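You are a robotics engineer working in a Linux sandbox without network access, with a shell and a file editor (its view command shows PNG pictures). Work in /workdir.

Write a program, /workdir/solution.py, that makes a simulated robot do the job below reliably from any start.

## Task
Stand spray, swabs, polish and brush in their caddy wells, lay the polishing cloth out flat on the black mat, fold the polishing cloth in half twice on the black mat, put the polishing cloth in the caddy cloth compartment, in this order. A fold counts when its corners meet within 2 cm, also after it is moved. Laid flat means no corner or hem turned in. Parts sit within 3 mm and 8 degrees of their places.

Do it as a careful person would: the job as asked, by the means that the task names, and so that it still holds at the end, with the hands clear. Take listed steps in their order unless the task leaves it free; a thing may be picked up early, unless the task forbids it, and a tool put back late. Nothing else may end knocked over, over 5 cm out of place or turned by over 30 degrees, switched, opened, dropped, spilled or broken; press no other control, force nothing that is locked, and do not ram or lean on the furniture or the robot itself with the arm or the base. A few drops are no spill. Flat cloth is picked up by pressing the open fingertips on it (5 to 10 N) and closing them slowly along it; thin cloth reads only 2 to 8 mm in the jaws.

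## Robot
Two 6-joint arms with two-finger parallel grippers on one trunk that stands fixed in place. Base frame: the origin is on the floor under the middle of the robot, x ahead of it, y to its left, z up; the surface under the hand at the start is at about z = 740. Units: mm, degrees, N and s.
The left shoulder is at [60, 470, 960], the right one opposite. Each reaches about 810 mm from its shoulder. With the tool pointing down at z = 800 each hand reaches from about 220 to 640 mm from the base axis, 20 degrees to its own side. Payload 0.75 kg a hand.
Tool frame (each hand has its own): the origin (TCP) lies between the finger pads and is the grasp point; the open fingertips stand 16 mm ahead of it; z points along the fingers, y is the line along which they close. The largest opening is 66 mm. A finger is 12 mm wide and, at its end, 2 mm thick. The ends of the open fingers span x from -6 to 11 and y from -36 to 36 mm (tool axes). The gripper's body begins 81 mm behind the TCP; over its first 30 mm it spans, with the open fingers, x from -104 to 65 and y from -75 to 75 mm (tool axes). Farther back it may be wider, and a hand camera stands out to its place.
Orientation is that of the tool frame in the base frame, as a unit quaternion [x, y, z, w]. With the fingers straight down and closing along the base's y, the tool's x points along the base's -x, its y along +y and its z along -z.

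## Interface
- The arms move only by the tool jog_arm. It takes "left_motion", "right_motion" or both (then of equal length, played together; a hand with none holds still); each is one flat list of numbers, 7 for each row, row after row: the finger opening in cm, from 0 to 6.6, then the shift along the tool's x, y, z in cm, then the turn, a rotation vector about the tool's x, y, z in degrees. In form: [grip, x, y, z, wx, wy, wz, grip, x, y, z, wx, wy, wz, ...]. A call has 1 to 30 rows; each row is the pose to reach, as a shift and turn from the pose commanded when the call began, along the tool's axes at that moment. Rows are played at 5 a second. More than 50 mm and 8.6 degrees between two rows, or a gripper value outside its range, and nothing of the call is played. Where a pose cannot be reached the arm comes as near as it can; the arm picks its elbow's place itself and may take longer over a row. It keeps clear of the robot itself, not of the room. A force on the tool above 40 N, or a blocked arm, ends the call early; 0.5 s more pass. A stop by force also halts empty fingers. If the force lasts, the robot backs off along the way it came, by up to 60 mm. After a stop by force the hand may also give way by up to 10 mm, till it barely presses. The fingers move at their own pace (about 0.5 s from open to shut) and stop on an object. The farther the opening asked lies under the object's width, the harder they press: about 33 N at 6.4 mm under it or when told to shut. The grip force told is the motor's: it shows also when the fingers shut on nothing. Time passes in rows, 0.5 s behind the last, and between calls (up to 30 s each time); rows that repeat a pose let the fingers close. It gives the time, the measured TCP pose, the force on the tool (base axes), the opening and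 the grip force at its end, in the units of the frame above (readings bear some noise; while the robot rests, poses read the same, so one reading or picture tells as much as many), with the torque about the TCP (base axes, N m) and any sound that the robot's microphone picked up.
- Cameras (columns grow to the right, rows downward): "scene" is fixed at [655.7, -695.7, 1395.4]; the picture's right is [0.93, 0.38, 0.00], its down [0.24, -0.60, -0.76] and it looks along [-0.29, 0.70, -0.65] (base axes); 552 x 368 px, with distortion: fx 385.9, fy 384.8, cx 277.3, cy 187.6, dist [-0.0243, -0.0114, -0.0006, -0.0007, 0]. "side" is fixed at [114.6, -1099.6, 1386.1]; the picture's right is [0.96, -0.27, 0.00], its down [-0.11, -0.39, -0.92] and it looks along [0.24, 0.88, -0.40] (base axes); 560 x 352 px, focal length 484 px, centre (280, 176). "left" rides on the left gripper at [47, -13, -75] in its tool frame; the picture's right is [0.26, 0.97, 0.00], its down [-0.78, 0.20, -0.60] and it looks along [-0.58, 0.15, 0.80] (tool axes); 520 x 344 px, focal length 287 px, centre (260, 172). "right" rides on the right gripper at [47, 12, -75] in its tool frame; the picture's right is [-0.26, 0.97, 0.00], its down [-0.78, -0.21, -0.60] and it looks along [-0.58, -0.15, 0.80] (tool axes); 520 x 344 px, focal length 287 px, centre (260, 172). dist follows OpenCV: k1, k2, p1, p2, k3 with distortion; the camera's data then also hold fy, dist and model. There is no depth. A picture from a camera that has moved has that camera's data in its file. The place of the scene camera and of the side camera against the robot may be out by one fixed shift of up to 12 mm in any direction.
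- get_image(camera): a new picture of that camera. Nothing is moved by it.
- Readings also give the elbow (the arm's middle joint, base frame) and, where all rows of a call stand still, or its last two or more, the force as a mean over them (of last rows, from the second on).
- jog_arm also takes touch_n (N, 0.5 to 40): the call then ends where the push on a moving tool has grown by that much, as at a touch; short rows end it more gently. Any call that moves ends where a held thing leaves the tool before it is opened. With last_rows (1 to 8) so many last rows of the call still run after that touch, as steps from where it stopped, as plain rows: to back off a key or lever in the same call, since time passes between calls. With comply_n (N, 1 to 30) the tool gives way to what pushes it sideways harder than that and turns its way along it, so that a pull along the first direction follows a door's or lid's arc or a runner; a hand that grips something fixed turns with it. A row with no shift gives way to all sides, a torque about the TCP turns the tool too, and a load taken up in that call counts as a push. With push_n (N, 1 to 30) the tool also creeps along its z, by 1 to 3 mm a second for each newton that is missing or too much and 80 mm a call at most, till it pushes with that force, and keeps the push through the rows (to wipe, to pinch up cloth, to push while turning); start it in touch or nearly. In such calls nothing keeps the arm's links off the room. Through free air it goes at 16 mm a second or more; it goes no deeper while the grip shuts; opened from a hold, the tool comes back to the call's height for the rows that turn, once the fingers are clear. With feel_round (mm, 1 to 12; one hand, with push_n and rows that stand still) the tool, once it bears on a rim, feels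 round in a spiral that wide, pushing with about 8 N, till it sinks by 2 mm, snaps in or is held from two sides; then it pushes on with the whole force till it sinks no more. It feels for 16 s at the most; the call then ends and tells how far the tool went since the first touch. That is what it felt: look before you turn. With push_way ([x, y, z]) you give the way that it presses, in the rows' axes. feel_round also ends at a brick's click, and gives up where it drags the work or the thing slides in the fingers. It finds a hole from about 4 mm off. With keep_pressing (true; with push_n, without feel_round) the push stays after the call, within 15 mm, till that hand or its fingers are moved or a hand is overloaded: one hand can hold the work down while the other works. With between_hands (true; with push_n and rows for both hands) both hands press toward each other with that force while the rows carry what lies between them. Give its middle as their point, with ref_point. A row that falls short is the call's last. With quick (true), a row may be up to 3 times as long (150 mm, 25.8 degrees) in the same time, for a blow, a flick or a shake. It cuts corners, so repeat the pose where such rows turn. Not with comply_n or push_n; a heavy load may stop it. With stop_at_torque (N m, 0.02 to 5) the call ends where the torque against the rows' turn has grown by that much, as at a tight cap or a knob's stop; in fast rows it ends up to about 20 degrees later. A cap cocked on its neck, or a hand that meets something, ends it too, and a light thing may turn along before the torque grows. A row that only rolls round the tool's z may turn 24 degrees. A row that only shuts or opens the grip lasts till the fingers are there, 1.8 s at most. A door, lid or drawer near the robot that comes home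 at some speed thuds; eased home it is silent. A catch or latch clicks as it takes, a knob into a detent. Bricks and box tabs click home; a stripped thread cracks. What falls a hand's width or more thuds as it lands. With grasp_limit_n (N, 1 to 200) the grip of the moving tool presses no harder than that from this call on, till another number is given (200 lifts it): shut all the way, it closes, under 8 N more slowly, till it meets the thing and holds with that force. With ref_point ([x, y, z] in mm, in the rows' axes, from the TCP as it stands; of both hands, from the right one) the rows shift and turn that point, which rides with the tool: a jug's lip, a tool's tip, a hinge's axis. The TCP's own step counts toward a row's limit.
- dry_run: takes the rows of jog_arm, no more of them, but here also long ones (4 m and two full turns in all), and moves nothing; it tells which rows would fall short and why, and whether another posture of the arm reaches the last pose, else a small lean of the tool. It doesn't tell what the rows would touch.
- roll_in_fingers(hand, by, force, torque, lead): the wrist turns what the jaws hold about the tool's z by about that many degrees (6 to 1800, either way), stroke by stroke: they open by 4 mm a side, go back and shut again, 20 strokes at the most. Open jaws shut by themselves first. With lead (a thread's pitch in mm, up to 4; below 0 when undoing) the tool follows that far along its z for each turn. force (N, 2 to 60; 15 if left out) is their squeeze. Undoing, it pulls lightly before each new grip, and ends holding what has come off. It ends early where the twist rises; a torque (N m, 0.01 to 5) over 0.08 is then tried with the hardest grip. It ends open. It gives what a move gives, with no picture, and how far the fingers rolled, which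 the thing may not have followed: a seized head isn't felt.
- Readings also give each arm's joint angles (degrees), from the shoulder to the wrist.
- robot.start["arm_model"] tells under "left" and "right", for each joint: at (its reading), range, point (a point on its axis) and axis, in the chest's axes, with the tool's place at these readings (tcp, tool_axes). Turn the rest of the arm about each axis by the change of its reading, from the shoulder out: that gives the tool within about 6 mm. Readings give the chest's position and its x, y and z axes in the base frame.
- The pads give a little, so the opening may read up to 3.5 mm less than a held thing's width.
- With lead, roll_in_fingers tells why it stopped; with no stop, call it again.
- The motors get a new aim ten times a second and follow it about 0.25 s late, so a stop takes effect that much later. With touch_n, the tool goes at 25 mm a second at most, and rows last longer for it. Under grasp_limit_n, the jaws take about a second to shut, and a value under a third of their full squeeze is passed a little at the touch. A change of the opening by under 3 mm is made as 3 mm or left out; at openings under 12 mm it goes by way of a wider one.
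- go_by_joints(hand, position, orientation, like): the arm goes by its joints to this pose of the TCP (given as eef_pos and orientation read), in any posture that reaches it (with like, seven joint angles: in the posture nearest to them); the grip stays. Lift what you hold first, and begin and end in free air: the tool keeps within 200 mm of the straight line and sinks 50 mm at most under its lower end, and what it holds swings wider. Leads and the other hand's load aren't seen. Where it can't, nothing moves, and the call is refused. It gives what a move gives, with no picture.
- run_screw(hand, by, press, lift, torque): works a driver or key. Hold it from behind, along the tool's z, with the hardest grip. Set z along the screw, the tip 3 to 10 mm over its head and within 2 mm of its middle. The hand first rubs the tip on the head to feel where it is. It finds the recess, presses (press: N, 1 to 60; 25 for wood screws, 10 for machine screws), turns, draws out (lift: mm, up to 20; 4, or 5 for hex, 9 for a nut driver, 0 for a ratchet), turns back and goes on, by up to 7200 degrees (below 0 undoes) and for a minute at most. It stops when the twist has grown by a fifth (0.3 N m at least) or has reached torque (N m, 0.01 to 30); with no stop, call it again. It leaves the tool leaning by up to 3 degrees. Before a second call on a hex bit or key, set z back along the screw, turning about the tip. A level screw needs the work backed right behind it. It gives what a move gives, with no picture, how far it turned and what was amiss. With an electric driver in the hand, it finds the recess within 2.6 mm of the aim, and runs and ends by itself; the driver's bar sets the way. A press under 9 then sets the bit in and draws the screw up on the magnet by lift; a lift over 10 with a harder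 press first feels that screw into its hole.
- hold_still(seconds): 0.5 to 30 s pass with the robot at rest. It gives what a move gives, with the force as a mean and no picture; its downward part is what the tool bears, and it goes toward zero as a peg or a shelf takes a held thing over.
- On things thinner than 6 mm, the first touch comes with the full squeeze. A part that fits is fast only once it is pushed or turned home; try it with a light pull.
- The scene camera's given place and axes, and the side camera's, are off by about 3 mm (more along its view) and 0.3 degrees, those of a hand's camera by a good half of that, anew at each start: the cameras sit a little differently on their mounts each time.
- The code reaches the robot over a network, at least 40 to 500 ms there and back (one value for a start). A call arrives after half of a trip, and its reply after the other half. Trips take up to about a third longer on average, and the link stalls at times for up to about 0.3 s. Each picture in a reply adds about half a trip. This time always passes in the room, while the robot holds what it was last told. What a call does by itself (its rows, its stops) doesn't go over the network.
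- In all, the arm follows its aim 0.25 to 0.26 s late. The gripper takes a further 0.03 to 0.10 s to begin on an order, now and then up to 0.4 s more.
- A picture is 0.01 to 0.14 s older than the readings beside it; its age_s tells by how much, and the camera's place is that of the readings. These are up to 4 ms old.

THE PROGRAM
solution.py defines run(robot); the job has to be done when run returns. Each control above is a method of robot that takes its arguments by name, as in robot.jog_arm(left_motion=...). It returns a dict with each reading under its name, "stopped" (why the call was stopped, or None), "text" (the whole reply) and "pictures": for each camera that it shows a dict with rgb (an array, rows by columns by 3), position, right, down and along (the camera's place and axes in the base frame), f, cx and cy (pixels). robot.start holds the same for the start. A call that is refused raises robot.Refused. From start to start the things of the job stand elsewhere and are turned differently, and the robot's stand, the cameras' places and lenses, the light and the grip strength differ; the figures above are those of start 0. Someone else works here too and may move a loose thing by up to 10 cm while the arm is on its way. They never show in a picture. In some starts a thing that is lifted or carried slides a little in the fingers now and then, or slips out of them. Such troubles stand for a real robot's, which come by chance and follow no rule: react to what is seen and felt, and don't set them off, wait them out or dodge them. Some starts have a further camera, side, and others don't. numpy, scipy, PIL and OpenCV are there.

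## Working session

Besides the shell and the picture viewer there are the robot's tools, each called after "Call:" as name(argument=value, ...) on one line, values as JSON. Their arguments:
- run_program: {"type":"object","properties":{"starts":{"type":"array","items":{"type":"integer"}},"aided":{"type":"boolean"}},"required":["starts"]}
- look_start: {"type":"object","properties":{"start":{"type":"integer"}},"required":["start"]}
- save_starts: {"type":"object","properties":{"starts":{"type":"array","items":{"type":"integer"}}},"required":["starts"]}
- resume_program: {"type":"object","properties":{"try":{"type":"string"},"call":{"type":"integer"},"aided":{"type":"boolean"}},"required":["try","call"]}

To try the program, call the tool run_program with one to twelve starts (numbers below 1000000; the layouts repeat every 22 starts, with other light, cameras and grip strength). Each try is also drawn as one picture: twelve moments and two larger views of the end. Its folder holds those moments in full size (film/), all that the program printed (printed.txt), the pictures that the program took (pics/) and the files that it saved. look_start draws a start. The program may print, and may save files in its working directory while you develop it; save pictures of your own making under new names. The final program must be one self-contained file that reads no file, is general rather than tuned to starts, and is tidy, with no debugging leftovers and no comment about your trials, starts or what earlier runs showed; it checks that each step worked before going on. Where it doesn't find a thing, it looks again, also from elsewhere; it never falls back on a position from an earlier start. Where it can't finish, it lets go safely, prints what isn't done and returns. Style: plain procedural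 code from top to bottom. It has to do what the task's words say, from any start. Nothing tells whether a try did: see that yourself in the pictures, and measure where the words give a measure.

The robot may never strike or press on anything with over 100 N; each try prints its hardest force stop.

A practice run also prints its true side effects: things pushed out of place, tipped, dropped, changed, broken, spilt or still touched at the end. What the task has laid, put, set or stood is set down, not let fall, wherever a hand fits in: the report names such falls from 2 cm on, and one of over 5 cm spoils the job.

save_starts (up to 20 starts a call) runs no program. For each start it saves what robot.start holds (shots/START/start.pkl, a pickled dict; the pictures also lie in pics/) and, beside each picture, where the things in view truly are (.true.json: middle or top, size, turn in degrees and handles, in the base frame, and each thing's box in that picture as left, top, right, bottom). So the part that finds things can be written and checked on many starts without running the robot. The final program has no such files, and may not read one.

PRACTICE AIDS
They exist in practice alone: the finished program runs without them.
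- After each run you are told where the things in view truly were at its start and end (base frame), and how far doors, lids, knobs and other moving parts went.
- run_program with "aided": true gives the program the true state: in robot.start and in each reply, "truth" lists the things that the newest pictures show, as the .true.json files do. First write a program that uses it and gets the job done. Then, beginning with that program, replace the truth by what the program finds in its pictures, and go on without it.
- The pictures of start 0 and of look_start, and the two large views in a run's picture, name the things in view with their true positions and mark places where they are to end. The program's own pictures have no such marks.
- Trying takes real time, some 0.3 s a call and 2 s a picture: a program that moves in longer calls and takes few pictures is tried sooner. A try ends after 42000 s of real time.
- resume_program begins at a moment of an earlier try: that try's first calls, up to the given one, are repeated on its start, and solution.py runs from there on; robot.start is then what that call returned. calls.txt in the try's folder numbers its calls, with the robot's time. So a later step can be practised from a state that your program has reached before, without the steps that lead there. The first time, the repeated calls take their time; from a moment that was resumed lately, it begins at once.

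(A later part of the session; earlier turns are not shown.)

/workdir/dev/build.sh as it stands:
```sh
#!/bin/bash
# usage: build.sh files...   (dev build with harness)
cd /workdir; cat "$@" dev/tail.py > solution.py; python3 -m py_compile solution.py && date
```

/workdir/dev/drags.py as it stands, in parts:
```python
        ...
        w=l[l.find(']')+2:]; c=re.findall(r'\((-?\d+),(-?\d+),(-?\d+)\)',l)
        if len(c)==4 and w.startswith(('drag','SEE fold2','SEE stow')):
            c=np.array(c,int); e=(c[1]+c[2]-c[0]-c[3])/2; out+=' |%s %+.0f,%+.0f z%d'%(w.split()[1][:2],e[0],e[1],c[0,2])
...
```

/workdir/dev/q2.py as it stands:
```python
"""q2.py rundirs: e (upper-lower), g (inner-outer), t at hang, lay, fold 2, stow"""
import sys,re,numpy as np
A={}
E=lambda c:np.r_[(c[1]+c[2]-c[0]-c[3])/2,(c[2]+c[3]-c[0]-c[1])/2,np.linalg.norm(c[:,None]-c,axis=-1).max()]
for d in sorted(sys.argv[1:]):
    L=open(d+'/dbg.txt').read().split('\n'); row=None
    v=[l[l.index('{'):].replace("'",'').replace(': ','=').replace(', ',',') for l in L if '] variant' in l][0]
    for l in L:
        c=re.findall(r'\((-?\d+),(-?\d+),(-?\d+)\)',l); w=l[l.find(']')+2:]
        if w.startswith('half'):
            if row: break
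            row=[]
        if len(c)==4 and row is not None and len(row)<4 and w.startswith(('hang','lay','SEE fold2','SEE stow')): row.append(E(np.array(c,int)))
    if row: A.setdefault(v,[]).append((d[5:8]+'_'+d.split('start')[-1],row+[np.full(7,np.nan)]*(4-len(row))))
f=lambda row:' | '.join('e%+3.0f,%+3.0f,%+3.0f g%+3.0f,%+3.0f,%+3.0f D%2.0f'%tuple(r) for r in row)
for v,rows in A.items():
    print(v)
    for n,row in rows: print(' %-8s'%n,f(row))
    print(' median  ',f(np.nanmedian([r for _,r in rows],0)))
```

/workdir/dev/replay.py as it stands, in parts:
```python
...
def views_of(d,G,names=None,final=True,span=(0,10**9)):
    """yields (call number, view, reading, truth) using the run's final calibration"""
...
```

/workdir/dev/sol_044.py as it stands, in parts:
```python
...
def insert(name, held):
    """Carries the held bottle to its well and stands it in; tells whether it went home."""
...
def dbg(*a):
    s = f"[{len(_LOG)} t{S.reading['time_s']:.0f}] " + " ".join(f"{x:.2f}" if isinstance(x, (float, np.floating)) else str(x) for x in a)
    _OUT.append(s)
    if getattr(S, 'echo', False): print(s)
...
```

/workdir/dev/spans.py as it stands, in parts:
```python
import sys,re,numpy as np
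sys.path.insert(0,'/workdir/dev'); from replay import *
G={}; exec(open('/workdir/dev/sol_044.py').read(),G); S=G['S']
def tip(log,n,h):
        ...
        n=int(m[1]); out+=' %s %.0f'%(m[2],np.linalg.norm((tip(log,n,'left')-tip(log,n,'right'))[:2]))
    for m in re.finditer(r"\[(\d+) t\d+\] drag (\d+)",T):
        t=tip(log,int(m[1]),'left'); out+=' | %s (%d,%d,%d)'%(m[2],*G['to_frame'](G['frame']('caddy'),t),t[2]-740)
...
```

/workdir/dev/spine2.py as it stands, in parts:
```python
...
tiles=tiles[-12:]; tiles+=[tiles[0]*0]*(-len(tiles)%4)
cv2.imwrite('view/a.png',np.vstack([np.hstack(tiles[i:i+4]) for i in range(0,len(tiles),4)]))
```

```bash
cd /workdir; python3 dev/q2.py runs/049_* 2>/dev/null | cut -c1-170; python3 dev/stat2.py runs/049_* | cut -c1-200; python3 dev/drawn.py runs/049_* | cut -c1-230; python3 dev/sum.py runs/049_start885 | cut -c1-330
```

```text
{steps=14,inset=17.0,wider=11}
 049_880  e+32, +2,+11 g -6, -6,-10 D43 | e +1, +4, +8 g+11, -2, -2 D16 | e +3, +4, +4 g+10, -4, -2 D13 | e +2, -7, +6 g+10, -6, -3 D18
 049_881  e+26, -2, +9 g -2, -4, -7 D32 | e +2, -2, +4 g +2, -2, -2 D 9 | e +4, -4, +4 g +1, -2, -2 D 9 | e +1, -6, +6 g +2, -2, -2 D11
 049_884  e+34, -1, +9 g -6, -7, -9 D44 | e +2, +2, +8 g+11, -4, -1 D16 | e +6, -2, +5 g +8, -4, -2 D16 | e +2, -7, +5 g +6, -4, -2 D14
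 049_890  e+28, +2,+12 g -2, -7,-14 D41 | e -4, +5,+12 g+17, -5, +0 D26 | e -1, +6, +6 g+16, -8, +0 D23 | e +1,-11, +4 g+15,-11, +0 D28
 049_893  e+23, -2, +2 g -7, -7,-12 D33 | e+16,-13, +3 g +7, -1, -3 D27 | e+11,-10, +3 g +7, -3, -3 D22 | e+10,-14, +5 g +7, -4, -2 D25
 049_897  e+28, +0,+12 g -4, -6, -8 D38 | e -0, +1,+18 g +6, -2, -2 D21 | e +1, +0,+11 g +4, -2, -2 D15 | e -1, -2, +8 g +4, -4, -2 D12
 median   e+28, -0,+10 g -5, -6,-10 D40 | e +1, +1, +8 g +9, -2, -2 D19 | e +4, -0, +5 g +8, -4, -2 D15 | e +2, -7, +5 g +6, -4, -2 D16
{steps=14,inset=20.0,wider=11}
 049_887  e+30, +0,+12 g -6, -6, -8 D41 | e +2, +2, +6 g+10, -4, -2 D14 | e +2, +0, +4 g +9, -6, -2 D13 | e +0, -8, +5 g +8, -4, -2 D15
 049_888  e+23, -2, +8 g -5, -6,-10 D33 | e +1, +2, +4 g+11, -2, -0 D14 | e +1, +1, +4 g+10, -4, -1 D12 | e -2, -4, +4 g +6, -4, -0 D12
 049_892  e+28, -4,+10 g -4, -4, -9 D38 | e +3, -6,+10 g +8, -0, -6 D19 | e +1, -6, +8 g +7, -4, -6 D16 | e +0, -9, +7 g +6, -4, -5 D17
 049_898  e+23, -6, +0 g -5,-10,-12 D31 | e +6, -4, +4 g+14, -6, -0 D22 | e +6, -4, +4 g+12, -8, -0 D22 | e +4,-11, +3 g+10, -7, +0 D23
 median   e+26, -2, +9 g -5, -6, -9 D36 | e +2, -1, +5 g+11, -3, -2 D17 | e +2, -2, +4 g+10, -5, -2 D15 | e +0, -8, +5 g +7, -4, -1 D16
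049_880  off+1.0 pro +3 L3.2 at-4.9 tip in-11 side +4 h28 hem-19 draw 4.9 lag 0.8 s46 | 3.2 at +2 lag 1.7 => e +3, +4 gap10 D13  b  3.5(+0,+0)
049_881  off-2.8 pro +3 L2.8 at-9.1 tip in-14 side +4 h28 hem-21 draw 7.6 lag 1.9 s39 | 4.7 at -7 lag 2.4 => e +4, -4 gap 1 D9  b  3.0(+0,+0) 9.5(+5,-0) 6.0(+1,-1)
049_884  off-1.9 pro +4 L2.6 at-4.0 tip in-16 side +4 h25 hem-20 draw 7.6 lag 0.2 s45 | 3.3 at +0 lag 2.0 => e +6, -2 gap 8 D15  b  4.5(+0,-1)
049_887  off-1.8 pro +5 L5.3 at+0.0 tip in-10 side +3 h28 hem-18 draw 3.0 lag 0.0 s39 | 4.6 at +2 lag 1.3 => e +2, +0 gap 9 D13  b  3.5(+0,-0)
049_888  off-0.7 pro +4 L3.3 at+0.9 tip in-13 side +1 h29 hem-20 draw 6.4 lag 0.7 s39 | 3.4 at +1 lag 0.7 => e +1, +1 gap10 D11  b  4.5(+0,+0)
049_890  off-0.9 pro +4 L3.9 at-4.8 tip in-11 side +4 h28 hem-21 draw 4.4 lag 3.3 s45 | 3.8 at -2 lag 5.7 => e -1, +6 gap16 D22  b  5.0(+0,-0) 4.5(-1,-12)
049_892  off+1.0 pro +4 L3.1 at-7.5 tip in-14 side +5 h27 hem-19 draw 6.8 lag 0.7 s39 | 4.3 at -4 lag 1.1 => e +1, -6 gap 7 D16  b  7.5(+0,+0) 6.5(+0,-0)
049_893  off+0.7 pro +3 L3.6 at-3.3 tip in-10 side +3 h28 hem-20 draw 5.8 lag-0.3 s39 | 4.3 at -1 lag-0.4 => e+11,-10 gap 7 D22  b  5.0(+0,-0)
049_897  off+1.3 pro +3 L3.0 at-7.8 tip in-11 side +1 h27 hem-20 draw 7.1 lag 0.3 s39 | 4.5 at -8 lag 0.7 => e +1, +0 gap 4 D14  b  4.5(+0,+0)
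049_898  off+4.7 pro +6 L2.8 at-4.8 tip in-11 side +1 h28 hem-19 draw 5.0 lag 0.3 s45 | 4.0 at -5 lag 0.9 => e +6, -4 gap12 D21  b  6.0(+0,+0)
049_880  7, 5/ 5, 5 | ^+10 3.2 23,21/23,22 | ^-14 3.2 32,30/33,30 | ^ -0 3.5 37,35/40,39 | ^ +5 4.6 36,35/40,40 | 3.8 36,34/42,41 | => d-0.1 gap10
049_881 11,10/ 8, 5 | ^ +3 4.7 20,18/17,13 | ^ -8 3.1 32,30/23,20 | ^ +2 3.4 38,36/38,35 | ^ +2 4.0 38,36/42,38 | 3.4 37,36/42,38 | => d+2.0 gap1
049_884 10, 9/ 6, 6 | ^ -2 3.3 19,18/18,15 | ^-16 3.4 21,21/23,18 | ^ -3 3.6 24,23/28,23 | ^ +4 4.2 24,23/30,25 | 4.5 24,23/30,26 | => d+1.8 gap8
049_887  3, 3/ 3, 3 | ^+12 4.6 13,12/11,10 | ^ -9 4.2 18,18/17,16 | ^ -1 3.3 20,21/27,23 | ^ +6 4.6 23,24/29,25 | 4.2 22,24/29,25 | => d+0.4 gap9
049_888  7, 6/ 7, 7 | ^+12 3.4 21,21/18,16 | ^-13 3.1 30,29/30,28 | ^ -5 3.4 37,39/36,35 | ^ -0 4.6 36,38/39,37 | 4.2 36,38/39,37 | => d+0.0 gap10
049_890  8, 5/ 8, 4 | ^ -7 3.8 22,17/20,14 | ^-13 3.6 26,21/26,19 | ^ -1 3.2 26,24/31,23 | ^+nan 4.3 27,25/37,24 | 3.6 26,25/37,24 | => d-1.9 gap16
049_892  9, 8/ 6, 5 | ^ -2 4.3 19,18/14,13 | ^ -5 3.1 25,22/24,21 | ^ -1 3.1 27,24/33,29 | ^ +3 4.7 26,24/35,30 | 4.3 29,26/34,30 | => d+1.8 gap7
049_893  4, 5/ 7, 6 | ^ +9 4.3 16,17/13,13 | ^ +8 3.6 29,28/22,22 | ^ +6 3.2 35,33/38,36 | ^ +1 7.9 35,33/36,34 | 7.9 35,33/36,34 | 7.6 35,33/36,34 | 7.2 35,34/36,34 | 3.2 36,35/37,36 | => d+5.2 gap7
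049_897  8, 8/ 7, 7 | ^ +8 4.5 16,15/15,14 | ^ -6 4.0 18,19/20,19 | ^ +1 3.2 27,26/37,33 | ^ +2 5.0 28,27/34,30 | 4.5 27,27/34,30 | => d+0.1 gap4
049_898  6, 4/ 4, 6 | ^+13 4.0 20,17/13,14 | ^ +8 3.2 36,31/16,17 | ^ +6 3.6 38,33/31,30 | ^ -1 4.8 38,33/32,32 | 3.6 39,33/37,38 | => d+2.5 gap12
== 049_start885 {steps=14,inset=20.0,wider=11} real 3734 
 216 - s0.30 197x258 S146,256,213,108 d102,0,54,10 h43 o0.36 D184,181,92,248,271,147 top43 | TRY uncurl 84 -19 (-41,-11,1);
 243 uncurl s0.30 204x248 S212,220,51,240 d11,113,4,21 h44 o0.35 D220,181,92,228,271,166 top39 | shut [2.1];
 282 pull s0.41 207x272 S88,227,186,276 d28,3,6,18 h36 o0.44 D159,202,92,293,289,186 top45 | LOSTl; shut [2.3,2.1];
 334 turn s0.79 247x303 S223,290,230,289 d11,11,8,3 h3 o0.81 D208,211,280,285,373,330 top25 | shut [2.3,2.3];
 384 spread s0.96 293x302 S280,296,278,287 d7,5,3,9 h9 o0.94 D279,271,287,294,407,393 top14 |
 422 draw s0.99 301x302 S289,296,289,287 d9,4,3,9 h6 o1.00 D289,283,288,295,411,405 top14 |
 464 iron s0.98 305x301 S295,296,288,293 d0,3,2,3 h4 o0.97 D288,292,293,296,405,421 top10 |
 505 iron s0.98 300x305 S289,297,295,295 d1,1,1,2 h5 o0.97 D294,287,296,296,419,410 top13 | shut [1.7,1.9]; OOR;
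 550 fold1 s0.52 158x310 S152,298,142,298 d3,12,4,0 h3 o0.53 D9,27,296,296,287,305 top13 (2,144,1)(-17,-152,7)(10,-144,4)(5,152,2) | thick [2.5,3.4]; shut [2.5,3.4]; TRY put back [2.5,3.4] D28,27,292,296,279,307 top38; TRY unfold False 25.00 287 miss;
 593 miss s0.50 157x311 S153,295,143,291 d2,13,2,2 h8 o0.50 D10,30,295,290,281,304 top16 | shut [2.3,2.5]; TRY unfold False 37.50 291 turn;
 654 turn s0.90 277x301 S260,282,271,298 d9,2,2,4 h6 o0.89 D240,236,292,284,374,373 top12 | shut [3.1,4.6];
 703 spread s0.88 266x302 S253,296,255,293 d4,5,0,12 h3 o0.86 D235,233,286,295,374,371 top17 |
```

```bash
cd /workdir && cut -c1-190 runs/049_start895/dbg.txt | grep -v "calib\|sight" | head -70
```

```text
[0 t0] variant {'steps': 14, 'inset': 20.0, 'wider': 11}
[22 t30] caddy [492. 262.   0.] 0.70 [485.0, 262.0, 753.0]
[34 t38] search spray False 0.88 [328. 217. 740.] [0. 0. 1.]
[34 t38] search swabs False 0.87 [340.  -2. 740.] [0. 0. 1.]
[34 t38] search polish False 0.94 [283. 367. 740.] [0. 0. 1.]
[34 t38] search brush False 0.92 [319. 268. 740.] [0. 0. 1.]
[36 t42] search spray False 0.77 [330. 216. 740.] [0. 0. 1.]
[39 t44] search spray False 0.75 [330.2 218.1 740. ] [0. 0. 1.]
[45 t51] grip spray 29.80 [-1.1  0.2 -2.2] 21.60
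[46 t51]    REPLY stopped in row 3 (left hand): the held thing left the tool; the commanded pose is now the measured one []
[49 t57] RETRY spray (array([-0.5, -0.1, 61.8]), array([-0.,  0., -1.])) False {'name': 'spray bottle', 'centre': [361.0, 278.0, 773.0], 'size': [32.0, 32.0, 102.0], 'yaw': -46.0, 'tilt': 68
[61 t66] search spray False 0.36 [364. 274. 740.] [0. 0. 1.]
[61 t66] search swabs False 0.87 [340.   1. 740.] [0. 0. 1.]
[61 t66] search polish False 0.95 [286. 367. 740.] [0. 0. 1.]
[61 t66] search brush False 0.92 [316. 283. 740.] [0. 0. 1.]
[61 t66] search spray True 0.66 [291.  229.5 756. ] [0.8 0.6 0. ]
[64 t74] RETRY spray False False {'name': 'spray bottle', 'centre': [361.0, 278.0, 773.0], 'size': [32.0, 32.0, 102.0], 'yaw': -46.0, 'tilt': 68, 'foot_top_z': [733.0, 813.0]}
[76 t84] search spray False 0.38 [361. 274. 740.] [0. 0. 1.]
[76 t84] search swabs False 0.88 [340.   1. 740.] [0. 0. 1.]
[76 t84] search polish False 0.94 [286. 367. 740.] [0. 0. 1.]
[76 t84] search brush False 0.92 [316. 283. 740.] [0. 0. 1.]
[76 t84] search spray True 0.64 [291.  226.5 756. ] [0.8 0.6 0. ]
[79 t92] RETRY spray False False {'name': 'spray bottle', 'centre': [361.0, 278.0, 773.0], 'size': [32.0, 32.0, 102.0], 'yaw': -46.0, 'tilt': 68, 'foot_top_z': [733.0, 813.0]}
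[91 t102] search spray False 0.43 [361. 274. 740.] [0. 0. 1.]
[91 t102] search swabs False 0.87 [340.   1. 740.] [0. 0. 1.]
[91 t102] search polish False 0.95 [286. 367. 740.] [0. 0. 1.]
[91 t102] search brush False 0.91 [316. 283. 740.] [0. 0. 1.]
[91 t102] search spray True 0.65 [291.  229.5 756. ] [0.8 0.6 0. ]
[94 t111] RETRY spray False False {'name': 'spray bottle', 'centre': [361.0, 278.0, 773.0], 'size': [32.0, 32.0, 102.0], 'yaw': -46.0, 'tilt': 68, 'foot_top_z': [733.0, 813.0]}
[106 t120] search spray False 0.39 [364. 274. 740.] [0. 0. 1.]
[106 t120] search swabs False 0.88 [340.   1. 740.] [0. 0. 1.]
[106 t120] search polish False 0.95 [286. 367. 740.] [0. 0. 1.]
[106 t120] search brush False 0.92 [316. 283. 740.] [0. 0. 1.]
[106 t120] search spray True 0.67 [291.  229.5 756. ] [0.8 0.6 0. ]
[109 t128] RETRY spray False False {'name': 'spray bottle', 'centre': [361.0, 278.0, 773.0], 'size': [32.0, 32.0, 102.0], 'yaw': -46.0, 'tilt': 68, 'foot_top_z': [733.0, 813.0]}
[121 t138] search spray False 0.38 [364. 274. 740.] [0. 0. 1.]
[121 t138] search swabs False 0.88 [340.   1. 740.] [0. 0. 1.]
[121 t138] search polish False 0.94 [286. 367. 740.] [0. 0. 1.]
[121 t138] search brush False 0.92 [316. 283. 740.] [0. 0. 1.]
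[121 t138] search spray True 0.66 [291.  229.5 756. ] [0.8 0.6 0. ]
[124 t146] RETRY spray False False {'name': 'spray bottle', 'centre': [361.0, 278.0, 773.0], 'size': [32.0, 32.0, 102.0], 'yaw': -46.0, 'tilt': 68, 'foot_top_z': [733.0, 813.0]}
real 237
```

```bash
cd /workdir; python3 - <<'EOF'
import sys,re,cv2,numpy as np
sys.path.insert(0,'/workdir/dev'); from replay import *
G={}; exec(open('/workdir/dev/sol_044.py').read(),G); S=G['S']
rows=[]
for a in ('048_start858','048_start867','048_start869'):
    d='runs/'+a; T=open(d+'/dbg.txt').read(); T=T[T.rindex('SEE fold2'):]; tiles=[]
    n=int(re.search(r'\[(\d+) t\d+\] pressed',T)[1])
    for _,v,r,_ in views_of(d,G,['left'],span=(n,n)): tiles.append(cv2.resize(v.raw[0:250,110:410,::-1],(300,250)))
    for m in list(re.finditer(r'\[(\d+) t\d+\] drag',T))[:5]:
        n=int(m[1])
        for _,v,r,_ in views_of(d,G,['scene'],span=(n,n)):
            p,ax=G['pose']('left'); x,y=np.int32(G['project'](v,(p+16*ax[:,2]+[-20,-50,-20])[None])[0])
            tiles.append(cv2.resize(v.raw[y-37:y+38,x-45:x+45,::-1],(300,250),interpolation=cv2.INTER_CUBIC))
    rows.append(np.hstack(tiles))
cv2.imwrite('view/a.png',np.vstack(rows))
EOF
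```

```text
(no output)
```

View /workdir/view/a.png

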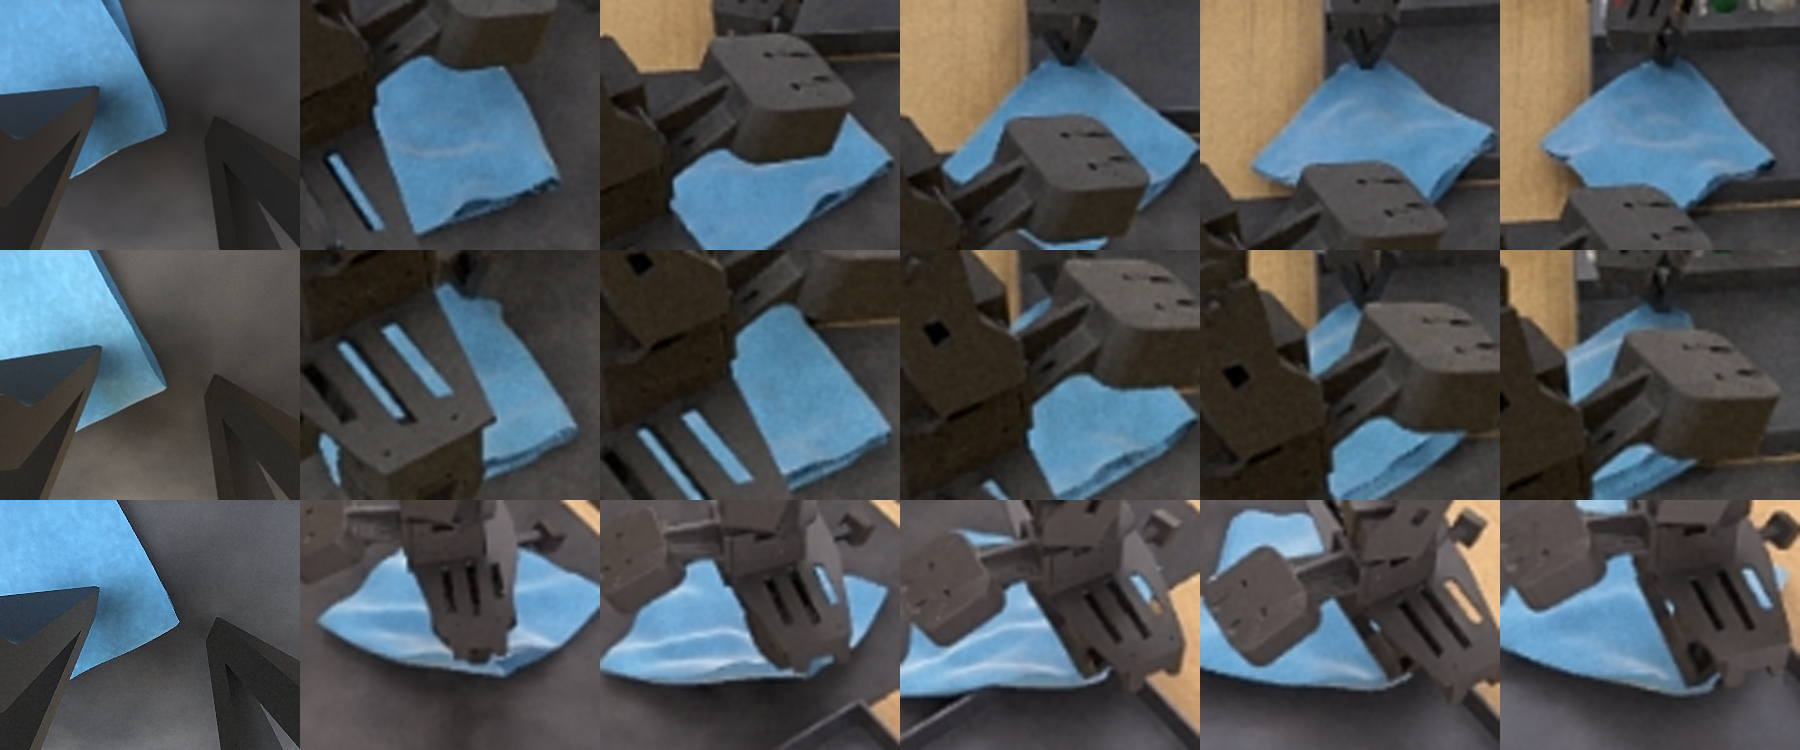

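```bash
cd /workdir && wc -l src/*.py dev/common.py dev/v.py dev/tail.py && cat dev/b.sh && cat dev/v.py && cat dev/common.py && cat dev/tail.py
```

```text
  604 src/a_core.py
  367 src/b_bottles.py
  397 src/c_hands.py
  138 src/c_see.py
  441 src/d_cloth.py
   26 src/z_main.py
   25 dev/common.py
    6 dev/v.py
   44 dev/tail.py
 2048 total
cd /workdir; dev/build.sh src/a_core.py src/b_bottles.py src/c_see.py src/c_hands.py src/d_cloth.py src/z_main.py dev/common.py ${1:-dev/v.py}
STARTS=[884,885,880,888,881,887,890,892,893,895,897,898]
def variant(k):
    V.update(steps=14,inset=[17.,20.][k%2],wider=11)
    dbg('variant',V)
def stop_here(history,cloth,box):
    return len(_LOG)>660


import os
START=int(os.getcwd().split('start')[-1].split('_')[0]) if 'start' in os.getcwd() else 0
V={}
def mism(way=None):
    snap('scene'); t=truth('polishing')
    if not t: return ''
    c=np.array(t['own_corners']); d=lambda i,j:int(norm(c[i]-c[j]))
    out='D%d,%d,%d,%d,%d,%d top%d'%(d(0,3),d(1,2),d(0,1),d(3,2),d(0,2),d(1,3),t['top_z']-740)
    if way is not None:
        l=np.c_[to_frame(np.r_[c[:,:2].mean(0),way],c),c[:,2]-740]; out+=' '+''.join('(%d,%d,%d)'%tuple(np.round(p)) for p in l)
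    return out
def true_corner(p,r=25):
    t=truth('polishing')
    if not t: return ''
    d=norm(np.array(t['own_corners'])[:,:2]-p); return 'c%d:%d'%(d.argmin(),d.min()) if d.min()<r else ''
def report(history,cloth,box):
    I=lambda v:','.join('%d'%round(x) for x in v); m=mism(box.yaw if cloth.share<0.56 and history[-1:] and history[-1][:4] in('fold','stow') else None); t=truth('polishing')
    dbg('SEE',(history or ['-'])[-1],'s%.2f'%cloth.share,'%dx%d'%(box.depth,box.width),'S'+I(box.sides),'d'+I(box.dents),'h%d'%box.hollow,'o%.2f'%t['lies_open'] if t else '',m,'|',np.degrees(box.yaw),to_frame(frame('mat'),cloth.middle),tcloth())
def local(xy,way,near):
    snap('scene'); t=truth('polishing')
    if not t: return ''
    c=np.array(t['own_corners']); c=c[norm(c[:,:2]-near).argmin()]; return '(%d,%d,%d)'%(*np.round(to_frame(np.r_[xy,way],c)),c[2]-740)
def stop_here(*a): return False

# ================= development harness
import pickle as _pickle, traceback as _tb, time as _time
np.set_printoptions(precision=1, suppress=True, linewidth=220)
_LOG = []; _OUT = []
def dbg(*a):
    s = f"[{len(_LOG)} t{S.reading['time_s']:.0f}] " + " ".join(f"{x:.2f}" if isinstance(x, (float, np.floating)) else str(x) for x in a)
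    _OUT.append(s)
    if getattr(S, 'echo', False): print(s)
def truth(name):
    for t in getattr(S, 'truth', []):
        if t['name'].startswith(name): return t
def tcloth():
    t = truth('polishing')
    return (np.array(t['own_corners']).astype(int).tolist(), t['lies_open'], t['top_z']) if t else None
TRUE = {'spray': 'spray', 'swabs': 'swab', 'polish': 'polish b', 'brush': 'lens'}
def checkpoint(name, **extra):
    dbg('CHECKPOINT', name); _pickle.dump(({k: v for k, v in vars(S).items() if k not in ('robot', 'views')}, extra), open(f'cp_{name}.pkl', 'wb'))
def restore(robot, path):
    st, extra = _pickle.load(open('/workdir/runs/' + path, 'rb')); vars(S).update(st); S.robot = robot; return extra
class _Proxy:
    def __init__(self, robot):
        self._r = robot; self.start = robot.start; self.Refused = robot.Refused
        S.truth = robot.start.get('truth', [])
    def __getattr__(self, name):
        def call(**kw):
            r = getattr(self._r, name)(**kw)
            if 'truth' in r: S.truth = r['truth']
            slim = dict(r); slim['pictures'] = {k: {a: b for a, b in p.items() if a != 'rgb'} for k, p in r.get('pictures', {}).items()}
            if name != 'dry_run':
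                _LOG.append((name, kw, slim))
                extra = [l for l in r.get('text', '').split('\n') if l and not l.startswith(('left_', 'right_', 'chest', 'time_s', 'taken', 'stops so far', 'stopped in', 'left joints', 'right joints'))]
                if extra or r.get('stopped'): dbg('   REPLY', r.get('stopped'), extra)
            return r
        return call
_run = run
def run(robot):
    t0 = _time.time()
    try: _run(_Proxy(robot))
    except Exception:
        _OUT.append(_tb.format_exc()); print(_tb.format_exc()[-60:])
    finally:
        _OUT.append(f'real {_time.time() - t0:.0f}')
        _pickle.dump((robot.start, _LOG, {k: v for k, v in vars(S).items() if k not in ('robot', 'views')}), open('log.pkl', 'wb')); open('dbg.txt', 'w').write('\n'.join(_OUT) + '\n')
```

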